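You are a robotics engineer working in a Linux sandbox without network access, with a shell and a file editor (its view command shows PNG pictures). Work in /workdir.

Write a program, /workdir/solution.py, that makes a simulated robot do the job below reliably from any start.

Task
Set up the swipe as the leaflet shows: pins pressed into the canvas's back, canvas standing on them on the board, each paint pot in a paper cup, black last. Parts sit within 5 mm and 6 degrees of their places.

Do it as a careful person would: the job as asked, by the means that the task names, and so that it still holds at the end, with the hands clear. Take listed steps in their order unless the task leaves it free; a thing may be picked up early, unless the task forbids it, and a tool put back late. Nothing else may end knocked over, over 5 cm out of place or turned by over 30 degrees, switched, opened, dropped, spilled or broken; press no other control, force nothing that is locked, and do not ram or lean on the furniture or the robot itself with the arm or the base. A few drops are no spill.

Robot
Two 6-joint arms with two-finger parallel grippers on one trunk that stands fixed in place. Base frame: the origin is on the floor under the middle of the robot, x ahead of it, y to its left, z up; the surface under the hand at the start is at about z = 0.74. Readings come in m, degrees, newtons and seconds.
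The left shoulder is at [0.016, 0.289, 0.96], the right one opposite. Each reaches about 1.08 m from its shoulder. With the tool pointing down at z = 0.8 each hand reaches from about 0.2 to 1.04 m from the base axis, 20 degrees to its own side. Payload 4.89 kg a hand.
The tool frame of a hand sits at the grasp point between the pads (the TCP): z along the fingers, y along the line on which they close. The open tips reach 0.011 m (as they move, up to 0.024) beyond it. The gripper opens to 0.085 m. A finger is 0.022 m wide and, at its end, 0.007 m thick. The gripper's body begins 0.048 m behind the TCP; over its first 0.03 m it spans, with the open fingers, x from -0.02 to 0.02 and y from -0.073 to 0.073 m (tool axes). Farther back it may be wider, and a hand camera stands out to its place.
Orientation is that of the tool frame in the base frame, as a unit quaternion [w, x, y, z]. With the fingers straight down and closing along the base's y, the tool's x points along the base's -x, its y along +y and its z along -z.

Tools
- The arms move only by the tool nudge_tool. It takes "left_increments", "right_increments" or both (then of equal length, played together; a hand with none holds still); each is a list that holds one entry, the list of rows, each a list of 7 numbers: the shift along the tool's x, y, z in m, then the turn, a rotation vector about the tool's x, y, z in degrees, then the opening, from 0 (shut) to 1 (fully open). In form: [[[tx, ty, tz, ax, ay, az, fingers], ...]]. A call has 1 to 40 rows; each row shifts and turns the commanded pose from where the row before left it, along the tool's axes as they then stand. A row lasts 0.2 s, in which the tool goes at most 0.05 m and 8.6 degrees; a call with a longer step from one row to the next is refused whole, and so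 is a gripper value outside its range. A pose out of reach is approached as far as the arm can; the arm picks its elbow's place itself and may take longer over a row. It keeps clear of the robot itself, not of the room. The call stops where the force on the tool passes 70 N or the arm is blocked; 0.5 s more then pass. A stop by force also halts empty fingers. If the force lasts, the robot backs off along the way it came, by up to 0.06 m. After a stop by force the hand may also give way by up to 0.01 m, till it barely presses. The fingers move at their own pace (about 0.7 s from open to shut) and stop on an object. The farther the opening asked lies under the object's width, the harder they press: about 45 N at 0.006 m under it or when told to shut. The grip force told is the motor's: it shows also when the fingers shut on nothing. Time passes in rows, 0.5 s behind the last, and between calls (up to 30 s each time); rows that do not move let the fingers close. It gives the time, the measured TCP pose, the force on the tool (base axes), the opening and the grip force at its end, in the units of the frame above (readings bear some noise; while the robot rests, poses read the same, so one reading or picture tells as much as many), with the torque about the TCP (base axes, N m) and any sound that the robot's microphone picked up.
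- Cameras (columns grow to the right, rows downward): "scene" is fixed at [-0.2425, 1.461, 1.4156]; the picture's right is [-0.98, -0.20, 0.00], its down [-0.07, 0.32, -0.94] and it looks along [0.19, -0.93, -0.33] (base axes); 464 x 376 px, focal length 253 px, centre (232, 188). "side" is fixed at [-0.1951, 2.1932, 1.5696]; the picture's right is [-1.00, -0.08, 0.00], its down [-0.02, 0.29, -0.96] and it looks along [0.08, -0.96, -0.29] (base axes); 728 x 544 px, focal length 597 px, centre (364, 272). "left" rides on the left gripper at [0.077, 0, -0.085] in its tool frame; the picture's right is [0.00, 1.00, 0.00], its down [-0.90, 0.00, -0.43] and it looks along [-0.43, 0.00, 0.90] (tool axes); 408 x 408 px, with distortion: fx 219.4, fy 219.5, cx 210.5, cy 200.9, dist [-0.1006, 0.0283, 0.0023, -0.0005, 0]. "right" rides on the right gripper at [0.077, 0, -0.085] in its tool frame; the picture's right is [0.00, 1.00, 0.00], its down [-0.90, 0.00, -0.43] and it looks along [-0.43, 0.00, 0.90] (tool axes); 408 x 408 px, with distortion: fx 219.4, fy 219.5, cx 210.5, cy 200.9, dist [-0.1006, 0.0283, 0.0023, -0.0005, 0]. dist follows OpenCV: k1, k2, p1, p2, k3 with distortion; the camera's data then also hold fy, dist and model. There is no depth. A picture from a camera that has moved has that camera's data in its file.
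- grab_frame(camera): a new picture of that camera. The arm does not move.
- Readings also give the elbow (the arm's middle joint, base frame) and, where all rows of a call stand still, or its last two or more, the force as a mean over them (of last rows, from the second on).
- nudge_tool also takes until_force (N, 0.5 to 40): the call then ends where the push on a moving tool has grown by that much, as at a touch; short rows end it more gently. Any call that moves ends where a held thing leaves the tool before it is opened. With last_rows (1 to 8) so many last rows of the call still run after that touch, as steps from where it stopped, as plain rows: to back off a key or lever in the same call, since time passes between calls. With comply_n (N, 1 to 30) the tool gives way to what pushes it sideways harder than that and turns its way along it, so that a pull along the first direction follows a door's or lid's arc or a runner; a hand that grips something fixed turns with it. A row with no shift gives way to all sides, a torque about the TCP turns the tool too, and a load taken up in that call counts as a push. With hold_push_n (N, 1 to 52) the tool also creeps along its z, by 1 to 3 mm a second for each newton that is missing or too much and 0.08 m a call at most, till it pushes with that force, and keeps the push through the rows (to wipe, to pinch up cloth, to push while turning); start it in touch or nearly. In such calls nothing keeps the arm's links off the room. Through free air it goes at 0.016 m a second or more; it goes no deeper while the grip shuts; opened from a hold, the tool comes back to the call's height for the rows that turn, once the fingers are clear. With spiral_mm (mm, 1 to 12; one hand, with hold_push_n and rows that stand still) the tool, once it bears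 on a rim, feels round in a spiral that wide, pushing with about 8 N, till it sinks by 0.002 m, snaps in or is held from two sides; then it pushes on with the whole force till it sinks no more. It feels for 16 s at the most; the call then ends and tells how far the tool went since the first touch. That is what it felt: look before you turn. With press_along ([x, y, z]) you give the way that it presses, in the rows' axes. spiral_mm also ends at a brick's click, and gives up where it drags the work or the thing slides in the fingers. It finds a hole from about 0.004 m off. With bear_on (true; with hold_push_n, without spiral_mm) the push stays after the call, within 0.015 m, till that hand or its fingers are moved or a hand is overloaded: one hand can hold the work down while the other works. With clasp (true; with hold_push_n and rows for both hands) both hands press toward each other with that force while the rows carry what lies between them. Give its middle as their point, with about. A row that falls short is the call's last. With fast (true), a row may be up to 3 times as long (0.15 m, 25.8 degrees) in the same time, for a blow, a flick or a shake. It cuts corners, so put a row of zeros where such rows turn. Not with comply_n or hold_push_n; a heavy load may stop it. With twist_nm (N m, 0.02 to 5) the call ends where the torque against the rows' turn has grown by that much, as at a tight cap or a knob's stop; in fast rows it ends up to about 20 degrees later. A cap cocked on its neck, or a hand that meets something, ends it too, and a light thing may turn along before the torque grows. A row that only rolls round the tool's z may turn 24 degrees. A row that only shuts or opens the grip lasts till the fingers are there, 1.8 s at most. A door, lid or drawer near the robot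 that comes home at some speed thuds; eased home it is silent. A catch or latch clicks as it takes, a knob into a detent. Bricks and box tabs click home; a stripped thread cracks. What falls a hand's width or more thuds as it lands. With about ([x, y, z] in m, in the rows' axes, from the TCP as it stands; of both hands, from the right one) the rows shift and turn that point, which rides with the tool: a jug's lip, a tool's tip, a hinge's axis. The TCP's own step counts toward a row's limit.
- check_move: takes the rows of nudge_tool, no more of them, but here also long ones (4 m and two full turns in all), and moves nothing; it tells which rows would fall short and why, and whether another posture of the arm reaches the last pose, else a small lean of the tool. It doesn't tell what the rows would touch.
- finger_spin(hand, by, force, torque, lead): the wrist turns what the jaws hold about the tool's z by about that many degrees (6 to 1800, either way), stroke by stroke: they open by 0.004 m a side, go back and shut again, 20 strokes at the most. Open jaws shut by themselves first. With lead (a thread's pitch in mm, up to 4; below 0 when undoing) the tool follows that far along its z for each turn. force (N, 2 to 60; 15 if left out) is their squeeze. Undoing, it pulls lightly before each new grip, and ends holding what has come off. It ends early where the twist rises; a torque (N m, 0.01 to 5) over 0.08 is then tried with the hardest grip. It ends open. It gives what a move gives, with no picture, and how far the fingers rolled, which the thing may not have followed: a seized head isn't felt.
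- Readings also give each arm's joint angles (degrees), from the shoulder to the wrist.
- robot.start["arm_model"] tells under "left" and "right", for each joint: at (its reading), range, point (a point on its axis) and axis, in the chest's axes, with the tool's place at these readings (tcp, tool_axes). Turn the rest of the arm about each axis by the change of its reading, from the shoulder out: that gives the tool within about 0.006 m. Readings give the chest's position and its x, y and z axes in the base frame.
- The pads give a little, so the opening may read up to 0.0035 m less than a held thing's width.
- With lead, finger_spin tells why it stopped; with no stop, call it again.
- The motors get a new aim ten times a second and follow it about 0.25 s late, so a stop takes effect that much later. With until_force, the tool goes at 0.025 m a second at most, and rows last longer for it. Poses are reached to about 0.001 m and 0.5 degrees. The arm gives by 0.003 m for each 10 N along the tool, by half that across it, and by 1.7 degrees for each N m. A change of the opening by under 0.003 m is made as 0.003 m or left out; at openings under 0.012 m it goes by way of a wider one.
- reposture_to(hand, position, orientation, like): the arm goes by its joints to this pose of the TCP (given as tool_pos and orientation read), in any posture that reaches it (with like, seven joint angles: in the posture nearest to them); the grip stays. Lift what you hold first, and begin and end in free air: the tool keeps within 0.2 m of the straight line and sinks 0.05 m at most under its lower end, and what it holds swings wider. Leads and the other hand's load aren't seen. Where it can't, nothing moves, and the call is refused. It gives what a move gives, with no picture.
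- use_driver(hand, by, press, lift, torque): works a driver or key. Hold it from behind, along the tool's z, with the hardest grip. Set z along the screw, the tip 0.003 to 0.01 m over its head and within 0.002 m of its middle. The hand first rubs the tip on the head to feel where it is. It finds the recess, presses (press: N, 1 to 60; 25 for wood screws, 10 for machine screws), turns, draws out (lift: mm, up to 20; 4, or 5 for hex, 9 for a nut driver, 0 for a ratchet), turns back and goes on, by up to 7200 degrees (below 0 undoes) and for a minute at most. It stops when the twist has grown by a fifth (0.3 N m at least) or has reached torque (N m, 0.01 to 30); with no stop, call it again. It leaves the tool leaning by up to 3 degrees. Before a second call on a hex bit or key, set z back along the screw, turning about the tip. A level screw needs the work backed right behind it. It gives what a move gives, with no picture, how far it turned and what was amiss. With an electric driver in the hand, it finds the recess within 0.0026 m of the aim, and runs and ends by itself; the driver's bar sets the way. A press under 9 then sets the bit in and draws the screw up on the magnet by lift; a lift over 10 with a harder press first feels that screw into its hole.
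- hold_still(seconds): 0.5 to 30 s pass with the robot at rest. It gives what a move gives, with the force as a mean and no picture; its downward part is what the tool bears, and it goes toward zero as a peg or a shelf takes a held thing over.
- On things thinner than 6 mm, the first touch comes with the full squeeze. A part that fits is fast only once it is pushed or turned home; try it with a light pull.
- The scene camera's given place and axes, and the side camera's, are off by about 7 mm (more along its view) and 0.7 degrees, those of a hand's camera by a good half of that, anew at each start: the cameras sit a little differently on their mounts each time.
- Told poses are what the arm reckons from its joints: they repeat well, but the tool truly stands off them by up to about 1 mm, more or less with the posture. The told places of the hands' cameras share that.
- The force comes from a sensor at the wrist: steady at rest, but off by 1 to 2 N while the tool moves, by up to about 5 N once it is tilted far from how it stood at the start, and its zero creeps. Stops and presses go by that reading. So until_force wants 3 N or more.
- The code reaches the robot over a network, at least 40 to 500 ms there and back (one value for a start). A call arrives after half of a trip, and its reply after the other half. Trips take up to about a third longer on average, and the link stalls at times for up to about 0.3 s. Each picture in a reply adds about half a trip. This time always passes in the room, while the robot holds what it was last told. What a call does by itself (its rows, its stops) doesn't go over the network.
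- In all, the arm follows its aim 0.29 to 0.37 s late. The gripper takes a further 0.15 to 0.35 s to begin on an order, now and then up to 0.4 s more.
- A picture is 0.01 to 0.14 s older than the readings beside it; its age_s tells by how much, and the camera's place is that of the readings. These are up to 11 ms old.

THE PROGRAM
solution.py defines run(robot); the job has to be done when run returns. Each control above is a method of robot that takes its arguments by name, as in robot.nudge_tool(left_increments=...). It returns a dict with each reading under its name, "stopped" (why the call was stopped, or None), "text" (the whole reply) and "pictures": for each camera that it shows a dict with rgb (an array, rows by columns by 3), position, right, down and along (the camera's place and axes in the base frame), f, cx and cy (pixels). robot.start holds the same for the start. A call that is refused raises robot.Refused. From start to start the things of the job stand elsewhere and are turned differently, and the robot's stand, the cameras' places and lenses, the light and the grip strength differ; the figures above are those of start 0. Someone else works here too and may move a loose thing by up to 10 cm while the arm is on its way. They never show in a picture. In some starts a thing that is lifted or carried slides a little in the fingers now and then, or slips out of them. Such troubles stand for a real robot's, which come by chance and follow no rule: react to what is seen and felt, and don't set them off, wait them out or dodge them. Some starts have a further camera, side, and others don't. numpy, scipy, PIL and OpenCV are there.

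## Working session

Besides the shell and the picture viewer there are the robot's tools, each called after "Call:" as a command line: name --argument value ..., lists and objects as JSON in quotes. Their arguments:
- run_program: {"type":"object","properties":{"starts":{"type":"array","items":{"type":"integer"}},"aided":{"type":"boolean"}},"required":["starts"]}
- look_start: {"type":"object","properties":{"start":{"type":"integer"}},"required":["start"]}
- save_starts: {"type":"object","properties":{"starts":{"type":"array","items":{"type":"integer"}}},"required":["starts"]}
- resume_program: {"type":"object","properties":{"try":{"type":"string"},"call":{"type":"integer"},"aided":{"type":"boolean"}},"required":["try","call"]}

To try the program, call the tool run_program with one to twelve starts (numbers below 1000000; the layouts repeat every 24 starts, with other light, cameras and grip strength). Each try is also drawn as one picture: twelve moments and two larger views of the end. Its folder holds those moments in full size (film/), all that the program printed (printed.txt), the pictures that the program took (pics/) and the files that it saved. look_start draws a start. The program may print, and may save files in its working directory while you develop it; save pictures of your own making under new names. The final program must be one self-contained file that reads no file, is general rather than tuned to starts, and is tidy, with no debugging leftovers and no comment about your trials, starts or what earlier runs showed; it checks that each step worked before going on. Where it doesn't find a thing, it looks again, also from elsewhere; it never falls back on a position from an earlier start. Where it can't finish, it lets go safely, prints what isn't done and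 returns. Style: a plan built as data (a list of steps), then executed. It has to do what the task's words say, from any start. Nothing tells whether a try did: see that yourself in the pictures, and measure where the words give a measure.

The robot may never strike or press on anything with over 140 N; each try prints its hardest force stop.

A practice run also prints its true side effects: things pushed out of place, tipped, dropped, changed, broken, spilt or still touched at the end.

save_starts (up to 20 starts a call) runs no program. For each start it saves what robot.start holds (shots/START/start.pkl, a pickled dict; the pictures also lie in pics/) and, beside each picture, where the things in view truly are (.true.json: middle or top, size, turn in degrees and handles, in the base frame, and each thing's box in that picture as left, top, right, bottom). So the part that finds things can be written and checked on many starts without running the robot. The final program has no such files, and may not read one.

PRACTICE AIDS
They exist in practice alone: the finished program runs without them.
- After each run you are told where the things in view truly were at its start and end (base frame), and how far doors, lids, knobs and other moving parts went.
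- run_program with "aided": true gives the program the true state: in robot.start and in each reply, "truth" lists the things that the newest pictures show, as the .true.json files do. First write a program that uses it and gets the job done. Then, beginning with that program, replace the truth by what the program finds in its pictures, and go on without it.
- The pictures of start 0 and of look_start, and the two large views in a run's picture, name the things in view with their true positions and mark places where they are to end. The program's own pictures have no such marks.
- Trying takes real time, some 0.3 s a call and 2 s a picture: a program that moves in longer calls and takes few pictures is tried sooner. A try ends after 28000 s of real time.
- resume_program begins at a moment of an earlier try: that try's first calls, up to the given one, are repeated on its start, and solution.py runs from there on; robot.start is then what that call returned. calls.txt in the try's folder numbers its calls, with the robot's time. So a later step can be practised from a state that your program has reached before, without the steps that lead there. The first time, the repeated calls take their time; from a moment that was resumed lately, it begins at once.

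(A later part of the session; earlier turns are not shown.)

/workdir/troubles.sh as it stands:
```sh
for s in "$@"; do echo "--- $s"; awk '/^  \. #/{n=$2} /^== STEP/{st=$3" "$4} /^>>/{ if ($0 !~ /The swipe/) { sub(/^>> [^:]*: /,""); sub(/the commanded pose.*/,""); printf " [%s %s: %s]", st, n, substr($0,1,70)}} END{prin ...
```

Call:
run_program --starts '[48,49,50,51,52,53,63,67,68,70,71,95]' --aided true

```text
start 48: the program ran to its end; ended at 875 s after 310 calls; force stops 0; side effects: none; picture: runs/038_start48/film.png
truly, at the start (base frame, m): narrow canvas middle [0.791, 0.125, 0.751], turned 2.0 degrees; small paper cup middle [0.671, -0.373, 0.768], turned 30.0 degrees; green paint pot middle [0.867, -0.389, 0.778], turned 8.0 degrees; small paper cup middle [0.668, -0.463, 0.768], turned -8.0 degrees; magenta paint pot middle [1.085, -0.479, 0.778], turned 164.0 degrees; small paper cup middle [0.65, -0.586, 0.768], turned -18.0 degrees; teal paint pot middle [0.987, -0.301, 0.778], turned 106.0 degrees; small paper cup middle [0.774, -0.378, 0.768], turned 24.0 degrees; violet paint pot middle [0.794, -0.622, 0.778], turned -32.0 degrees; small paper cup middle [0.806, -0.474, 0.768], turned -16.0 degrees; black paint pot middle [0.914, -0.474, 0.778], turned -4.0 degrees; blue push pin middle [0.769, 0.328, 0.752], turned 136.0 degrees; blue push pin middle [0.663, 0.333, 0.752], turned 69.0 degrees; blue push pin middle [0.951, 0.306, 0.752], turned 69.0 degrees; blue push pin middle [0.979, 0.052, 0.752], turned -167.0 degrees; pin block middle [0.797, 0.25, 0.75], turned -90.0 degrees
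truly, at the end (base frame, m): narrow canvas middle [0.752, -0.139, 0.794], turned 90.0 degrees; small paper cup middle [0.865, -0.141, 0.779], turned 71.0 degrees; green paint pot middle [0.864, -0.005, 0.795], turned 8.0 degrees; small paper cup middle [0.865, -0.073, 0.779], turned -36.0 degrees; magenta paint pot middle [0.865, -0.073, 0.795], turned -136.0 degrees; small paper cup middle [0.864, -0.005, 0.779], turned 124.0 degrees; teal paint pot middle [0.866, -0.141, 0.795], turned 158.0 degrees; small paper cup middle [0.864, -0.276, 0.779], turned 54.0 degrees; violet paint pot middle [0.864, -0.208, 0.795], turned -82.0 degrees; small paper cup middle [0.865, -0.208, 0.779], turned -6.0 degrees; black paint pot middle [0.864, -0.277, 0.795], turned 52.0 degrees; blue push pin middle [0.716, 0.0, 0.774], turned -86.0 degrees; blue push pin middle [0.79, -0.001, 0.774], turned -69.0 degrees; blue push pin middle [0.714, -0.277, 0.774], turned -168.0 degrees; blue push pin middle [0.788, -0.278, 0.774], turned -118.0 degrees
The swipe is set up.

start 49: the program ran to its end; ended at 905 s after 341 calls; force stops 0; side effects: none; picture: runs/038_start49/film.png
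truly, at the start (base frame, m): narrow canvas middle [0.912, 0.281, 0.751], turned 1.0 degrees; small paper cup middle [0.714, -0.229, 0.768], turned 6.0 degrees; green paint pot middle [1.036, -0.112, 0.778], turned 39.0 degrees; small paper cup middle [0.726, -0.312, 0.768], turned 7.0 degrees; magenta paint pot middle [1.031, -0.314, 0.778], turned -4.0 degrees; small paper cup middle [0.798, -0.425, 0.768], turned 97.0 degrees; teal paint pot middle [0.901, -0.229, 0.778], turned 2.0 degrees; small paper cup middle [0.799, -0.224, 0.768], turned -1.0 degrees; violet paint pot middle [0.917, -0.432, 0.778], turned 38.0 degrees; small paper cup middle [0.862, -0.314, 0.768], turned 15.0 degrees; black paint pot middle [0.943, -0.315, 0.778], turned 5.0 degrees; blue push pin middle [0.695, 0.217, 0.752], turned -163.0 degrees; blue push pin middle [0.688, 0.384, 0.752], turned -139.0 degrees; blue push pin middle [0.895, 0.472, 0.752], turned -107.0 degrees; blue push pin middle [1.062, 0.419, 0.752], turned 52.0 degrees; pin block middle [0.847, 0.4, 0.75], turned -90.0 degrees
truly, at the end (base frame, m): narrow canvas middle [0.802, 0.01, 0.794], turned 90.0 degrees; small paper cup middle [0.915, 0.01, 0.779], turned -64.0 degrees; green paint pot middle [0.914, 0.145, 0.795], turned 39.0 degrees; small paper cup middle [0.914, -0.127, 0.779], turned -103.0 degrees; magenta paint pot middle [0.914, 0.077, 0.795], turned 26.0 degrees; small paper cup middle [0.914, -0.059, 0.779], turned 166.0 degrees; teal paint pot middle [0.915, 0.01, 0.795], turned 82.0 degrees; small paper cup middle [0.915, 0.077, 0.779], turned 19.0 degrees; violet paint pot middle [0.914, -0.059, 0.795], turned 98.0 degrees; small paper cup middle [0.914, 0.145, 0.779], turned 32.0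 degrees; black paint pot middle [0.915, -0.127, 0.795], turned 55.0 degrees; blue push pin middle [0.839, 0.148, 0.774], turned -75.0 degrees; blue push pin middle [0.765, 0.149, 0.774], turned -81.0 degrees; blue push pin middle [0.838, -0.129, 0.774], turned -131.0 degrees; blue push pin middle [0.764, -0.128, 0.774], turned 176.0 degrees
The swipe is set up.

start 50: the program ran to its end; ended at 836 s after 337 calls; force stops 0; side effects: none; picture: runs/038_start50/film.png
truly, at the start (base frame, m): narrow canvas middle [0.802, 0.235, 0.751], turned 0.0 degrees; small paper cup middle [0.649, -0.286, 0.768], turned 14.0 degrees; green paint pot middle [0.971, -0.292, 0.778], turned 2.0 degrees; small paper cup middle [0.677, -0.368, 0.768], turned 9.0 degrees; magenta paint pot middle [1.055, -0.337, 0.778], turned -151.0 degrees; small paper cup middle [0.717, -0.503, 0.768], turned -9.0 degrees; teal paint pot middle [0.855, -0.278, 0.778], turned -2.0 degrees; small paper cup middle [0.645, -0.182, 0.768], turned -3.0 degrees; violet paint pot middle [0.901, -0.565, 0.778], turned 131.0 degrees; small paper cup middle [0.772, -0.328, 0.768], turned 22.0 degrees; black paint pot middle [0.86, -0.425, 0.778], turned -19.0 degrees; blue push pin middle [0.739, 0.43, 0.752], turned -113.0 degrees; blue push pin middle [0.627, 0.335, 0.752], turned 118.0 degrees; blue push pin middle [0.989, 0.435, 0.752], turned 69.0 degrees; blue push pin middle [1.071, 0.353, 0.752], turned 24.0 degrees; pin block middle [0.797, 0.35, 0.75], turned -90.0 degrees
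truly, at the end (base frame, m): narrow canvas middle [0.752, -0.04, 0.794], turned 90.0 degrees; small paper cup middle [0.864, 0.027, 0.779], turned -95.0 degrees; green paint pot middle [0.864, 0.095, 0.795], turned 32.0 degrees; small paper cup middle [0.864, 0.096, 0.779], turned -50.0 degrees; magenta paint pot middle [0.865, 0.027, 0.795], turned -89.0 degrees; small paper cup middle [0.866, -0.177, 0.779], turned -46.0 degrees; teal paint pot middle [0.865, -0.04, 0.795], turned 58.0 degrees; small paper cup middle [0.865, -0.039, 0.779], turned -133.0 degrees; violet paint pot middle [0.865, -0.109, 0.795], turned -159.0 degrees; small paper cup middle [0.865, -0.109, 0.779], turned 72.0 degrees; black paint pot middle [0.865, -0.176, 0.795], turned 41.0 degrees; blue push pin middle [0.714, -0.178, 0.774], turned -157.0 degrees; blue push pin middle [0.788, -0.178, 0.774], turned -99.0 degrees
The swipe is set up.

start 51: the program ran to its end; ended at 419 s after 148 calls; force stops 0; side effects: none; picture: runs/038_start51/film.png
truly, at the start (base frame, m): narrow canvas middle [0.814, 0.236, 0.751], turned -4.0 degrees; small paper cup middle [0.659, -0.281, 0.768], turned -1.0 degrees; green paint pot middle [1.015, -0.302, 0.778], turned 9.0 degrees; small paper cup middle [0.649, -0.369, 0.768], turned 8.0 degrees; magenta paint pot middle [0.961, -0.384, 0.778], turned -98.0 degrees; small paper cup middle [0.814, -0.512, 0.768], turned -15.0 degrees; teal paint pot middle [0.871, -0.299, 0.778], turned 176.0 degrees; small paper cup middle [0.789, -0.295, 0.768], turned -20.0 degrees; violet paint pot middle [0.698, -0.555, 0.778], turned -145.0 degrees; small paper cup middle [0.746, -0.38, 0.768], turned 25.0 degrees; black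 paint pot middle [0.872, -0.385, 0.778], turned 18.0 degrees; blue push pin middle [0.686, 0.463, 0.752], turned -178.0 degrees; blue push pin middle [0.644, 0.36, 0.752], turned 164.0 degrees; blue push pin middle [1.044, 0.357, 0.752], turned 78.0 degrees; blue push pin middle [0.882, 0.4, 0.752], turned -162.0 degrees; pin block middle [0.787, 0.365, 0.75], turned -84.0 degrees
truly, at the end (base frame, m): narrow canvas middle [0.814, 0.235, 0.751], turned -4.0 degrees; small paper cup middle [0.659, -0.281, 0.768], turned -1.0 degrees; green paint pot middle [1.015, -0.302, 0.778], turned 9.0 degrees; small paper cup middle [0.649, -0.369, 0.768], turned 8.0 degrees; magenta paint pot middle [0.961, -0.384, 0.778], turned -98.0 degrees; small paper cup middle [0.814, -0.512, 0.768], turned -15.0 degrees; teal paint pot middle [0.871, -0.299, 0.778], turned 176.0 degrees; small paper cup middle [0.789, -0.295, 0.768], turned -20.0 degrees; violet paint pot middle [0.698, -0.555, 0.778], turned -145.0 degrees; small paper cup middle [0.746, -0.38, 0.768], turned 25.0 degrees; black paint pot middle [0.872, -0.385, 0.778], turned 18.0 degrees; blue push pin middle [0.95, 0.189, 0.771], turned 175.0 degrees; blue push pin middle [0.955, 0.263, 0.771], turned -173.0 degrees; blue push pin middle [0.989, 0.385, 0.762], turned 139.0 degrees; blue push pin middle [0.674, 0.208, 0.771], turned -168.0 degrees
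Not done:

start 52: the program ran to its end; ended at 812 s after 302 calls; force stops 0; side effects: none; picture: runs/038_start52/film.png
truly, at the start (base frame, m): narrow canvas middle [0.772, 0.217, 0.751], turned -4.0 degrees; small paper cup middle [0.684, -0.26, 0.768], turned -5.0 degrees; green paint pot middle [0.974, -0.194, 0.778], turned -31.0 degrees; small paper cup middle [0.646, -0.383, 0.768], turned -7.0 degrees; magenta paint pot middle [1.018, -0.375, 0.778], turned -159.0 degrees; small paper cup middle [0.714, -0.481, 0.768], turned 15.0 degrees; teal paint pot middle [0.849, -0.279, 0.778], turned 5.0 degrees; small paper cup middle [0.773, -0.266, 0.768], turned 4.0 degrees; violet paint pot middle [0.832, -0.561, 0.778], turned 12.0 degrees; small paper cup middle [0.802, -0.356, 0.768], turned 7.0 degrees; black paint pot middle [0.918, -0.363, 0.778], turned 14.0 degrees; blue push pin middle [0.867, 0.446, 0.752], turned 135.0 degrees; blue push pin middle [0.657, 0.373, 0.752], turned -148.0 degrees; blue push pin middle [0.957, 0.335, 0.752], turned 88.0 degrees; blue push pin middle [0.968, 0.069, 0.752], turned 143.0 degrees; pouring board middle [0.796, -0.04, 0.757], turned -90.0 degrees
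truly, at the end (base frame, m): narrow canvas middle [0.752, -0.041, 0.794], turned 90.0 degrees; small paper cup middle [0.864, 0.096, 0.779], turned -4.0 degrees; green paint pot middle [0.864, 0.096, 0.795], turned -1.0 degrees; small paper cup middle [0.865, -0.04, 0.779], turned -118.0 degrees; magenta paint pot middle [0.865, 0.028, 0.795], turned -100.0 degrees; small paper cup middle [0.865, -0.107, 0.779], turned -35.0 degrees; teal paint pot middle [0.865, -0.04, 0.795], turned 55.0 degrees; small paper cup middle [0.865, 0.028, 0.779], turned 45.0 degrees; violet paint pot middle [0.865, -0.107, 0.795], turned 83.0 degrees; small paper cup middle [0.865, -0.177, 0.779], turned 37.0 degrees; black paint pot middle [0.865, -0.177, 0.795], turned 74.0 degrees; blue push pin middle [0.713, -0.179, 0.774], turned -54.0 degrees; blue push pin middle [0.787, -0.18, 0.774], turned -123.0 degrees
The swipe is set up.

start 53: the program ran to its end; ended at 697 s after 297 calls; force stops 0; side effects: none; picture: runs/038_start53/film.png
truly, at the start (base frame, m): narrow canvas middle [0.778, 0.242, 0.751], turned 0.0 degrees; small paper cup middle [0.7, -0.3, 0.768], turned 2.0 degrees; green paint pot middle [0.956, -0.318, 0.778], turned 26.0 degrees; small paper cup middle [0.679, -0.384, 0.768], turned 11.0 degrees; magenta paint pot middle [0.943, -0.443, 0.778], turned 139.0 degrees; small paper cup middle [0.651, -0.469, 0.768], turned -16.0 degrees; teal paint pot middle [0.856, -0.274, 0.778], turned -14.0 degrees; small paper cup middle [0.772, -0.285, 0.768], turned 0.0 degrees; violet paint pot middle [0.751, -0.561, 0.778], turned -60.0 degrees; small paper cup middle [0.772, -0.401, 0.768], turned 10.0 degrees; black paint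 pot middle [0.854, -0.392, 0.778], turned 0.0 degrees; blue push pin middle [0.646, 0.137, 0.752], turned 164.0 degrees; blue push pin middle [0.644, 0.382, 0.752], turned 115.0 degrees; blue push pin middle [0.966, 0.319, 0.752], turned 163.0 degrees; blue push pin middle [0.828, 0.424, 0.752], turned 68.0 degrees; pin block middle [0.797, 0.35, 0.75], turned -90.0 degrees
truly, at the end (base frame, m): narrow canvas middle [0.751, -0.04, 0.794], turned 90.0 degrees; small paper cup middle [0.864, 0.027, 0.779], turned -168.0 degrees; green paint pot middle [0.864, 0.095, 0.795], turned 46.0 degrees; small paper cup middle [0.865, -0.04, 0.779], turned -128.0 degrees; magenta paint pot middle [0.864, 0.027, 0.795], turned -161.0 degrees; small paper cup middle [0.865, -0.109, 0.779], turned -96.0 degrees; teal paint pot middle [0.865, -0.041, 0.795], turned 6.0 degrees; small paper cup middle [0.864, 0.095, 0.779], turned 2.0 degrees; violet paint pot middle [0.865, -0.109, 0.795], turned -100.0 degrees; small paper cup middle [0.864, -0.177, 0.779], turned 69.0 degrees; black paint pot middle [0.864, -0.177, 0.795], turned 61.0 degrees; blue push pin middle [0.714, 0.099, 0.774], turned -81.0 degrees; blue push pin middle [0.788, 0.099, 0.774], turned -97.0 degrees; blue push pin middle [0.714, -0.178, 0.774], turned 176.0 degrees; blue push pin middle [0.788, -0.178, 0.774], turned -99.0 degrees
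The swipe is set up.

start 63: the program ran to its end; ended at 1009 s after 374 calls; force stops 0; side effects: none; picture: runs/038_start63/film.png
truly, at the start (base frame, m): narrow canvas middle [0.846, 0.169, 0.751], turned -1.0 degrees; small paper cup middle [0.744, -0.337, 0.768], turned 5.0 degrees; green paint pot middle [1.023, -0.157, 0.778], turned -127.0 degrees; small paper cup middle [0.711, -0.426, 0.768], turned 15.0 degrees; magenta paint pot middle [1.065, -0.347, 0.778], turned -120.0 degrees; small paper cup middle [0.752, -0.544, 0.768], turned -27.0 degrees; teal paint pot middle [0.912, -0.324, 0.778], turned 0.0 degrees; small paper cup middle [0.833, -0.323, 0.768], turned 14.0 degrees; violet paint pot middle [0.849, -0.585, 0.778], turned -95.0 degrees; small paper cup middle [0.827, -0.433, 0.768], turned -16.0 degrees; black paint pot middle [0.952, -0.404, 0.778], turned 13.0 degrees; blue push pin middle [0.965, 0.288, 0.752], turned 109.0 degrees; blue push pin middle [0.688, 0.416, 0.752], turned 140.0 degrees; blue push pin middle [1.05, 0.038, 0.752], turned -7.0 degrees; blue push pin middle [1.02, -0.05, 0.752], turned -146.0 degrees; pin block middle [0.871, 0.324, 0.75], turned -89.0 degrees
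truly, at the end (base frame, m): narrow canvas middle [0.802, -0.089, 0.794], turned 90.0 degrees; small paper cup middle [0.914, -0.023, 0.779], turned -145.0 degrees; green paint pot middle [0.915, 0.046, 0.795], turned -117.0 degrees; small paper cup middle [0.914, -0.09, 0.779], turned -95.0 degrees; magenta paint pot middle [0.914, -0.024, 0.795], turned -51.0 degrees; small paper cup middle [0.915, -0.159, 0.779], turned 72.0 degrees; teal paint pot middle [0.914, -0.09, 0.795], turned -90.0 degrees; small paper cup middle [0.915, 0.046, 0.779], turned 24.0 degrees; violet paint pot middle [0.916, -0.158, 0.795], turned -25.0 degrees; small paper cup middle [0.915, -0.227, 0.779], turned -62.0 degrees; black paint pot middle [0.915, -0.227, 0.795], turned 72.0 degrees; blue push pin middle [0.84, 0.049, 0.774], turned -128.0 degrees; blue push pin middle [0.766, 0.049, 0.774], turned -67.0 degrees; blue push pin middle [0.839, -0.228, 0.774], turned 174.0 degrees; blue push pin middle [0.765, -0.228, 0.774], turned -116.0 degrees
The swipe is set up.

start 67: the program ran to its end; ended at 883 s after 351 calls; force stops 0; side effects: none; picture: runs/038_start67/film.png
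truly, at the start (base frame, m): narrow canvas middle [0.862, 0.259, 0.751], turned -1.0 degrees; small paper cup middle [0.71, -0.232, 0.768], turned -22.0 degrees; green paint pot middle [1.039, -0.165, 0.778], turned 26.0 degrees; small paper cup middle [0.738, -0.34, 0.768], turned 2.0 degrees; magenta paint pot middle [1.015, -0.275, 0.778], turned 83.0 degrees; small paper cup middle [0.807, -0.449, 0.768], turned -1.0 degrees; teal paint pot middle [0.901, -0.221, 0.778], turned 3.0 degrees; small paper cup middle [0.815, -0.232, 0.768], turned -20.0 degrees; violet paint pot middle [1.012, -0.413, 0.778], turned -87.0 degrees; small paper cup middle [0.826, -0.332, 0.768], turned -14.0 degrees; black paint pot middle [0.917, -0.359, 0.778], turned 25.0 degrees; blue push pin middle [0.706, 0.139, 0.752], turned 93.0 degrees; blue push pin middle [0.728, 0.398, 0.752], turned 73.0 degrees; blue push pin middle [1.011, 0.422, 0.752], turned 77.0 degrees; blue push pin middle [0.926, 0.386, 0.77], turned -17.0 degrees; pouring board middle [0.846, 0.01, 0.757], turned -90.0 degrees
truly, at the end (base frame, m): narrow canvas middle [0.802, 0.01, 0.794], turned 90.0 degrees; small paper cup middle [0.915, 0.078, 0.779], turned -112.0 degrees; green paint pot middle [0.915, 0.146, 0.795], turned 45.0 degrees; small paper cup middle [0.915, -0.059, 0.779], turned -97.0 degrees; magenta paint pot middle [0.915, 0.078, 0.795], turned 102.0 degrees; small paper cup middle [0.915, -0.126, 0.779], turned 73.0 degrees; teal paint pot middle [0.914, 0.008, 0.795], turned 23.0 degrees; small paper cup middle [0.915, 0.146, 0.779], turned -21.0 degrees; violet paint pot middle [0.915, -0.059, 0.795], turned -28.0 degrees; small paper cup middle [0.914, 0.009, 0.779], turned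 47.0 degrees; black paint pot middle [0.915, -0.127, 0.795], turned 86.0 degrees; blue push pin middle [0.84, -0.129, 0.774], turned -96.0 degrees; blue push pin middle [0.766, -0.129, 0.774], turned -94.0 degrees; blue push pin middle [0.839, 0.148, 0.774], turned -103.0 degrees; blue push pin middle [0.765, 0.148, 0.774], turned 107.0 degrees
The swipe is set up.

start 68: the program ran to its end; ended at 782 s after 321 calls; force stops 0; side effects: none; picture: runs/038_start68/film.png
truly, at the start (base frame, m): narrow canvas middle [0.843, 0.265, 0.751], turned 0.0 degrees; small paper cup middle [0.718, -0.22, 0.768], turned 13.0 degrees; green paint pot middle [1.008, -0.157, 0.778], turned 15.0 degrees; small paper cup middle [0.728, -0.323, 0.768], turned 27.0 degrees; magenta paint pot middle [0.928, -0.439, 0.778], turned 133.0 degrees; small paper cup middle [0.821, -0.422, 0.768], turned -17.0 degrees; teal paint pot middle [0.965, -0.246, 0.778], turned 7.0 degrees; small paper cup middle [0.845, -0.249, 0.768], turned -3.0 degrees; violet paint pot middle [0.738, -0.489, 0.778], turned -96.0 degrees; small paper cup middle [0.82, -0.334, 0.768], turned 16.0 degrees; black paint pot middle [0.958, -0.348, 0.778], turned 3.0 degrees; blue push pin middle [0.814, 0.361, 0.77], turned -76.0 degrees; blue push pin middle [0.755, 0.495, 0.752], turned -147.0 degrees; blue push pin middle [1.078, 0.267, 0.752], turned 85.0 degrees; blue push pin middle [1.074, 0.389, 0.752], turned 171.0 degrees; pouring board middle [0.846, 0.01, 0.757], turned -90.0 degrees
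truly, at the end (base frame, m): narrow canvas middle [0.803, 0.01, 0.794], turned 90.0 degrees; small paper cup middle [0.915, -0.127, 0.779], turned -132.0 degrees; green paint pot middle [0.914, 0.144, 0.795], turned 25.0 degrees; small paper cup middle [0.916, 0.077, 0.779], turned -65.0 degrees; magenta paint pot middle [0.916, 0.077, 0.795], turned 162.0 degrees; small paper cup middle [0.915, 0.145, 0.779], turned 108.0 degrees; teal paint pot middle [0.914, 0.009, 0.795], turned 56.0 degrees; small paper cup middle [0.915, -0.058, 0.779], turned 36.0 degrees; violet paint pot middle [0.915, -0.058, 0.795], turned -176.0 degrees; small paper cup middle [0.914, 0.009, 0.779], turned 35.0 degrees; black paint pot middle [0.915, -0.127, 0.795], turned 64.0 degrees; blue push pin middle [0.766, -0.128, 0.774], turned -179.0 degrees; blue push pin middle [0.84, -0.128, 0.774], turned -104.0 degrees
The swipe is set up.

start 70: the program ran to its end; ended at 905 s after 344 calls; force stops 0; side effects: none; picture: runs/038_start70/film.png
truly, at the start (base frame, m): narrow canvas middle [0.832, 0.236, 0.751], turned -6.0 degrees; small paper cup middle [0.674, -0.269, 0.768], turned 28.0 degrees; green paint pot middle [0.96, -0.277, 0.778], turned 28.0 degrees; small paper cup middle [0.659, -0.387, 0.768], turned 2.0 degrees; magenta paint pot middle [1.092, -0.376, 0.778], turned 21.0 degrees; small paper cup middle [0.722, -0.466, 0.768], turned -4.0 degrees; teal paint pot middle [0.854, -0.297, 0.778], turned -170.0 degrees; small paper cup middle [0.769, -0.269, 0.768], turned -15.0 degrees; violet paint pot middle [0.7, -0.55, 0.778], turned 64.0 degrees; small paper cup middle [0.769, -0.365, 0.768], turned -19.0 degrees; black paint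 pot middle [0.866, -0.39, 0.778], turned -21.0 degrees; blue push pin middle [0.637, 0.024, 0.752], turned -143.0 degrees; blue push pin middle [0.91, 0.421, 0.757], turned 28.0 degrees; blue push pin middle [0.952, 0.019, 0.752], turned 171.0 degrees; blue push pin middle [0.979, 0.127, 0.752], turned 144.0 degrees; pin block middle [0.812, 0.389, 0.75], turned -67.0 degrees
truly, at the end (base frame, m): narrow canvas middle [0.753, -0.039, 0.794], turned 90.0 degrees; small paper cup middle [0.865, -0.177, 0.779], turned -49.0 degrees; green paint pot middle [0.864, 0.096, 0.795], turned 47.0 degrees; small paper cup middle [0.865, -0.108, 0.779], turned -88.0 degrees; magenta paint pot middle [0.865, 0.026, 0.795], turned 91.0 degrees; small paper cup middle [0.865, -0.039, 0.779], turned 16.0 degrees; teal paint pot middle [0.865, -0.04, 0.795], turned -169.0 degrees; small paper cup middle [0.865, 0.096, 0.779], turned -95.0 degrees; violet paint pot middle [0.865, -0.108, 0.795], turned -6.0 degrees; small paper cup middle [0.865, 0.027, 0.779], turned 50.0 degrees; black paint pot middle [0.865, -0.176, 0.795], turned 39.0 degrees; blue push pin middle [0.79, 0.099, 0.774], turned -55.0 degrees; blue push pin middle [0.715, -0.178, 0.774], turned -99.0 degrees; blue push pin middle [0.789, -0.178, 0.774], turned -102.0 degrees
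The swipe is set up.

start 71: the program ran to its end; ended at 1014 s after 349 calls; force stops 0; side effects: none; picture: runs/038_start71/film.png
truly, at the start (base frame, m): narrow canvas middle [0.794, 0.219, 0.751], turned 3.0 degrees; small paper cup middle [0.649, -0.271, 0.768], turned -96.0 degrees; green paint pot middle [0.952, -0.289, 0.778], turned -80.0 degrees; small paper cup middle [0.673, -0.365, 0.768], turned 17.0 degrees; magenta paint pot middle [0.957, -0.455, 0.778], turned -92.0 degrees; small paper cup middle [0.709, -0.475, 0.768], turned 8.0 degrees; teal paint pot middle [0.865, -0.267, 0.778], turned 4.0 degrees; small paper cup middle [0.73, -0.28, 0.768], turned -89.0 degrees; violet paint pot middle [0.819, -0.498, 0.778], turned -6.0 degrees; small paper cup middle [0.766, -0.375, 0.768], turned 15.0 degrees; black paint pot middle [0.864, -0.402, 0.778], turned -6.0 degrees; blue push pin middle [0.846, 0.347, 0.77], turned -107.0 degrees; blue push pin middle [0.662, 0.381, 0.752], turned 89.0 degrees; blue push pin middle [0.968, 0.334, 0.752], turned 116.0 degrees; blue push pin middle [0.888, 0.389, 0.752], turned 114.0 degrees; pin block middle [0.797, 0.35, 0.75], turned -90.0 degrees
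truly, at the end (base frame, m): narrow canvas middle [0.751, -0.04, 0.794], turned 90.0 degrees; small paper cup middle [0.865, -0.04, 0.779], turned -175.0 degrees; green paint pot middle [0.864, 0.095, 0.795], turned -60.0 degrees; small paper cup middle [0.865, -0.109, 0.779], turned -74.0 degrees; magenta paint pot middle [0.865, 0.028, 0.795], turned -32.0 degrees; small paper cup middle [0.864, 0.095, 0.779], turned 88.0 degrees; teal paint pot middle [0.865, -0.04, 0.795], turned 14.0 degrees; small paper cup middle [0.864, -0.176, 0.779], turned -137.0 degrees; violet paint pot middle [0.864, -0.109, 0.795], turned 53.0 degrees; small paper cup middle [0.864, 0.028, 0.779], turned 104.0 degrees; black paint pot middle [0.864, -0.176, 0.795], turned 53.0 degrees; blue push pin middle [0.713, -0.178, 0.774], turned -119.0 degrees; blue push pin middle [0.787, -0.178, 0.774], turned -149.0 degrees
The swipe is set up.

start 95: the program ran to its end; ended at 884 s after 345 calls; force stops 0; side effects: none; picture: runs/038_start95/film.png
truly, at the start (base frame, m): narrow canvas middle [0.794, 0.219, 0.751], turned 3.0 degrees; small paper cup middle [0.649, -0.271, 0.768], turned -96.0 degrees; green paint pot middle [0.952, -0.289, 0.778], turned -80.0 degrees; small paper cup middle [0.673, -0.365, 0.768], turned 17.0 degrees; magenta paint pot middle [0.957, -0.455, 0.778], turned -92.0 degrees; small paper cup middle [0.709, -0.475, 0.768], turned 8.0 degrees; teal paint pot middle [0.865, -0.267, 0.778], turned 4.0 degrees; small paper cup middle [0.73, -0.28, 0.768], turned -89.0 degrees; violet paint pot middle [0.819, -0.498, 0.778], turned -6.0 degrees; small paper cup middle [0.766, -0.375, 0.768], turned 15.0 degrees; black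 paint pot middle [0.864, -0.402, 0.778], turned -6.0 degrees; blue push pin middle [0.846, 0.347, 0.77], turned -107.0 degrees; blue push pin middle [0.662, 0.381, 0.752], turned 89.0 degrees; blue push pin middle [0.968, 0.334, 0.752], turned 116.0 degrees; blue push pin middle [0.888, 0.389, 0.752], turned 114.0 degrees; pin block middle [0.797, 0.35, 0.75], turned -90.0 degrees
truly, at the end (base frame, m): narrow canvas middle [0.753, -0.04, 0.794], turned 90.0 degrees; small paper cup middle [0.864, -0.107, 0.779], turned 166.0 degrees; green paint pot middle [0.865, 0.096, 0.795], turned -60.0 degrees; small paper cup middle [0.865, -0.041, 0.779], turned 78.0 degrees; magenta paint pot middle [0.865, 0.028, 0.795], turned -36.0 degrees; small paper cup middle [0.865, 0.096, 0.779], turned 88.0 degrees; teal paint pot middle [0.865, -0.041, 0.795], turned 15.0 degrees; small paper cup middle [0.864, -0.176, 0.779], turned -116.0 degrees; violet paint pot middle [0.865, -0.108, 0.795], turned 54.0 degrees; small paper cup middle [0.865, 0.027, 0.779], turned 105.0 degrees; black paint pot middle [0.864, -0.176, 0.795], turned 54.0 degrees; blue push pin middle [0.79, -0.178, 0.774], turned -98.0 degrees; blue push pin middle [0.716, -0.178, 0.774], turned -149.0 degrees
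The swipe is set up.
```

```bash
cd /workdir; sh troubles.sh $(ls runs | grep ^038); grep -n "STEP\|plan \|^      \|>>" runs/038_start51/log.txt | cut -c1-190 | tail -60
```

```text
--- 038_start48

--- 038_start49
 [pin 3 #80: the pin doesn't go in]
--- 038_start50
 [pin 2 #46: the pin has slipped out] [pin 2 #59: the pin is no longer where it was]
--- 038_start51
 [pin 1 #32: the pin has slipped out] [pin 4 #116: there is no way to take the pin] [pin 4 #120: there is no way to take the pin] [pin 4 #124: there is no way to take the pin] [pin 4 #128: there is no way to take the pin] [pin 4 #132: there is no way to take the pin] [pin 4 #136: there is no way to take the pin] [pin 4 #140: there is no way to take the pin] [pin 4 #144: there is no way to take the pin] [pin 4 #148: pin 4 pressed into the canvas; pins pushed home; canvas standing on th]
--- 038_start52

--- 038_start53

--- 038_start63
 [cup 5 #246: the cup is no longer where it was] [cup 5 #253: the cup is no longer where it was]
--- 038_start67

--- 038_start68

--- 038_start70

--- 038_start71
 [cup 3 #212: the cup is no longer where it was]
--- 038_start95

2:== STEP right camera tuned on the board #0 real 0 cpu 1
16:== STEP left camera tuned on the board #11 real 58 cpu 3
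28:== STEP pin 1 pressed into the canvas #20 real 119 cpu 5
36:   plan pin  [1.025  0.3671 0.7502] [ 0.8735 -0.479   0.0872] 0.87
37:      ('left', 0.038, 3.4, 50) None
48:>> pin 1 pressed into the canvas: the pin has slipped out
54:== STEP pin 1 pressed into the canvas #37 real 224 cpu 10
57:   plan pin  [0.6789 0.4837 0.7502] [ 0.3289 -0.9403  0.0872] 0.92
58:      ('left', 0.038, 3.5, 50) None
78:== STEP pin 2 pressed into the canvas #52 real 325 cpu 12
81:   plan pin  [0.6427 0.382  0.7502] [ 0.0252 -0.9959  0.0872] 0.92
82:      ('left', 0.038, 3.4, 50) None
103:== STEP pin 3 pressed into the canvas #68 real 439 cpu 14
124:   plan pin  [0.8692 0.4169 0.7502] [ 0.6018 -0.7938  0.0872] 0.89
125:      None (7.2, 'left', (70, 80, 90, 100, 110), 0, array([0.6537, 0.4468, 0.7502]), array([-0.8863, -0.4548,  0.0872]))
142:   plan pin  [0.6525 0.4461 0.7502] [-0.8873 -0.4529  0.0872] 0.83
143:      ('left', 0.038, 3.2, 50) None
164:== STEP pin 4 pressed into the canvas #115 real 759 cpu 25
167:   plan pin  [0.9886 0.3844 0.74  ] [0. 0. 1.] 0.96
168:      None None
169:>> pin 4 pressed into the canvas: there is no way to take the pin
173:== STEP pin 4 pressed into the canvas #119 real 791 cpu 26
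176:   plan pin  [0.9894 0.3845 0.74  ] [0. 0. 1.] 0.94
177:      None None
178:>> pin 4 pressed into the canvas: there is no way to take the pin
182:== STEP pin 4 pressed into the canvas #123 real 812 cpu 28
185:   plan pin  [0.9887 0.3843 0.74  ] [0. 0. 1.] 0.96
186:      None None
187:>> pin 4 pressed into the canvas: there is no way to take the pin
191:== STEP pin 4 pressed into the canvas #127 real 841 cpu 29
194:   plan pin  [0.9893 0.3849 0.74  ] [0. 0. 1.] 0.95
195:      None None
196:>> pin 4 pressed into the canvas: there is no way to take the pin
200:== STEP pin 4 pressed into the canvas #131 real 862 cpu 31
203:   plan pin  [0.9884 0.3843 0.74  ] [0. 0. 1.] 0.96
204:      None None
205:>> pin 4 pressed into the canvas: there is no way to take the pin
209:== STEP pin 4 pressed into the canvas #135 real 893 cpu 32
212:   plan pin  [0.9896 0.3846 0.74  ] [0. 0. 1.] 0.95
213:      None None
214:>> pin 4 pressed into the canvas: there is no way to take the pin
218:== STEP pin 4 pressed into the canvas #139 real 915 cpu 34
221:   plan pin  [0.9885 0.3843 0.74  ] [0. 0. 1.] 0.96
222:      None None
223:>> pin 4 pressed into the canvas: there is no way to take the pin
227:== STEP pin 4 pressed into the canvas #143 real 944 cpu 35
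230:   plan pin  [0.9892 0.3847 0.74  ] [0. 0. 1.] 0.96
231:      None None
232:>> pin 4 pressed into the canvas: there is no way to take the pin
237:>> Not done: pin 4 pressed into the canvas; pins pushed home; canvas standing on the board; cup 1 in the rack; cup 2 in the rack; cup 3 in the rack; cup 4 in the rack; cup 5 in the rack;
```

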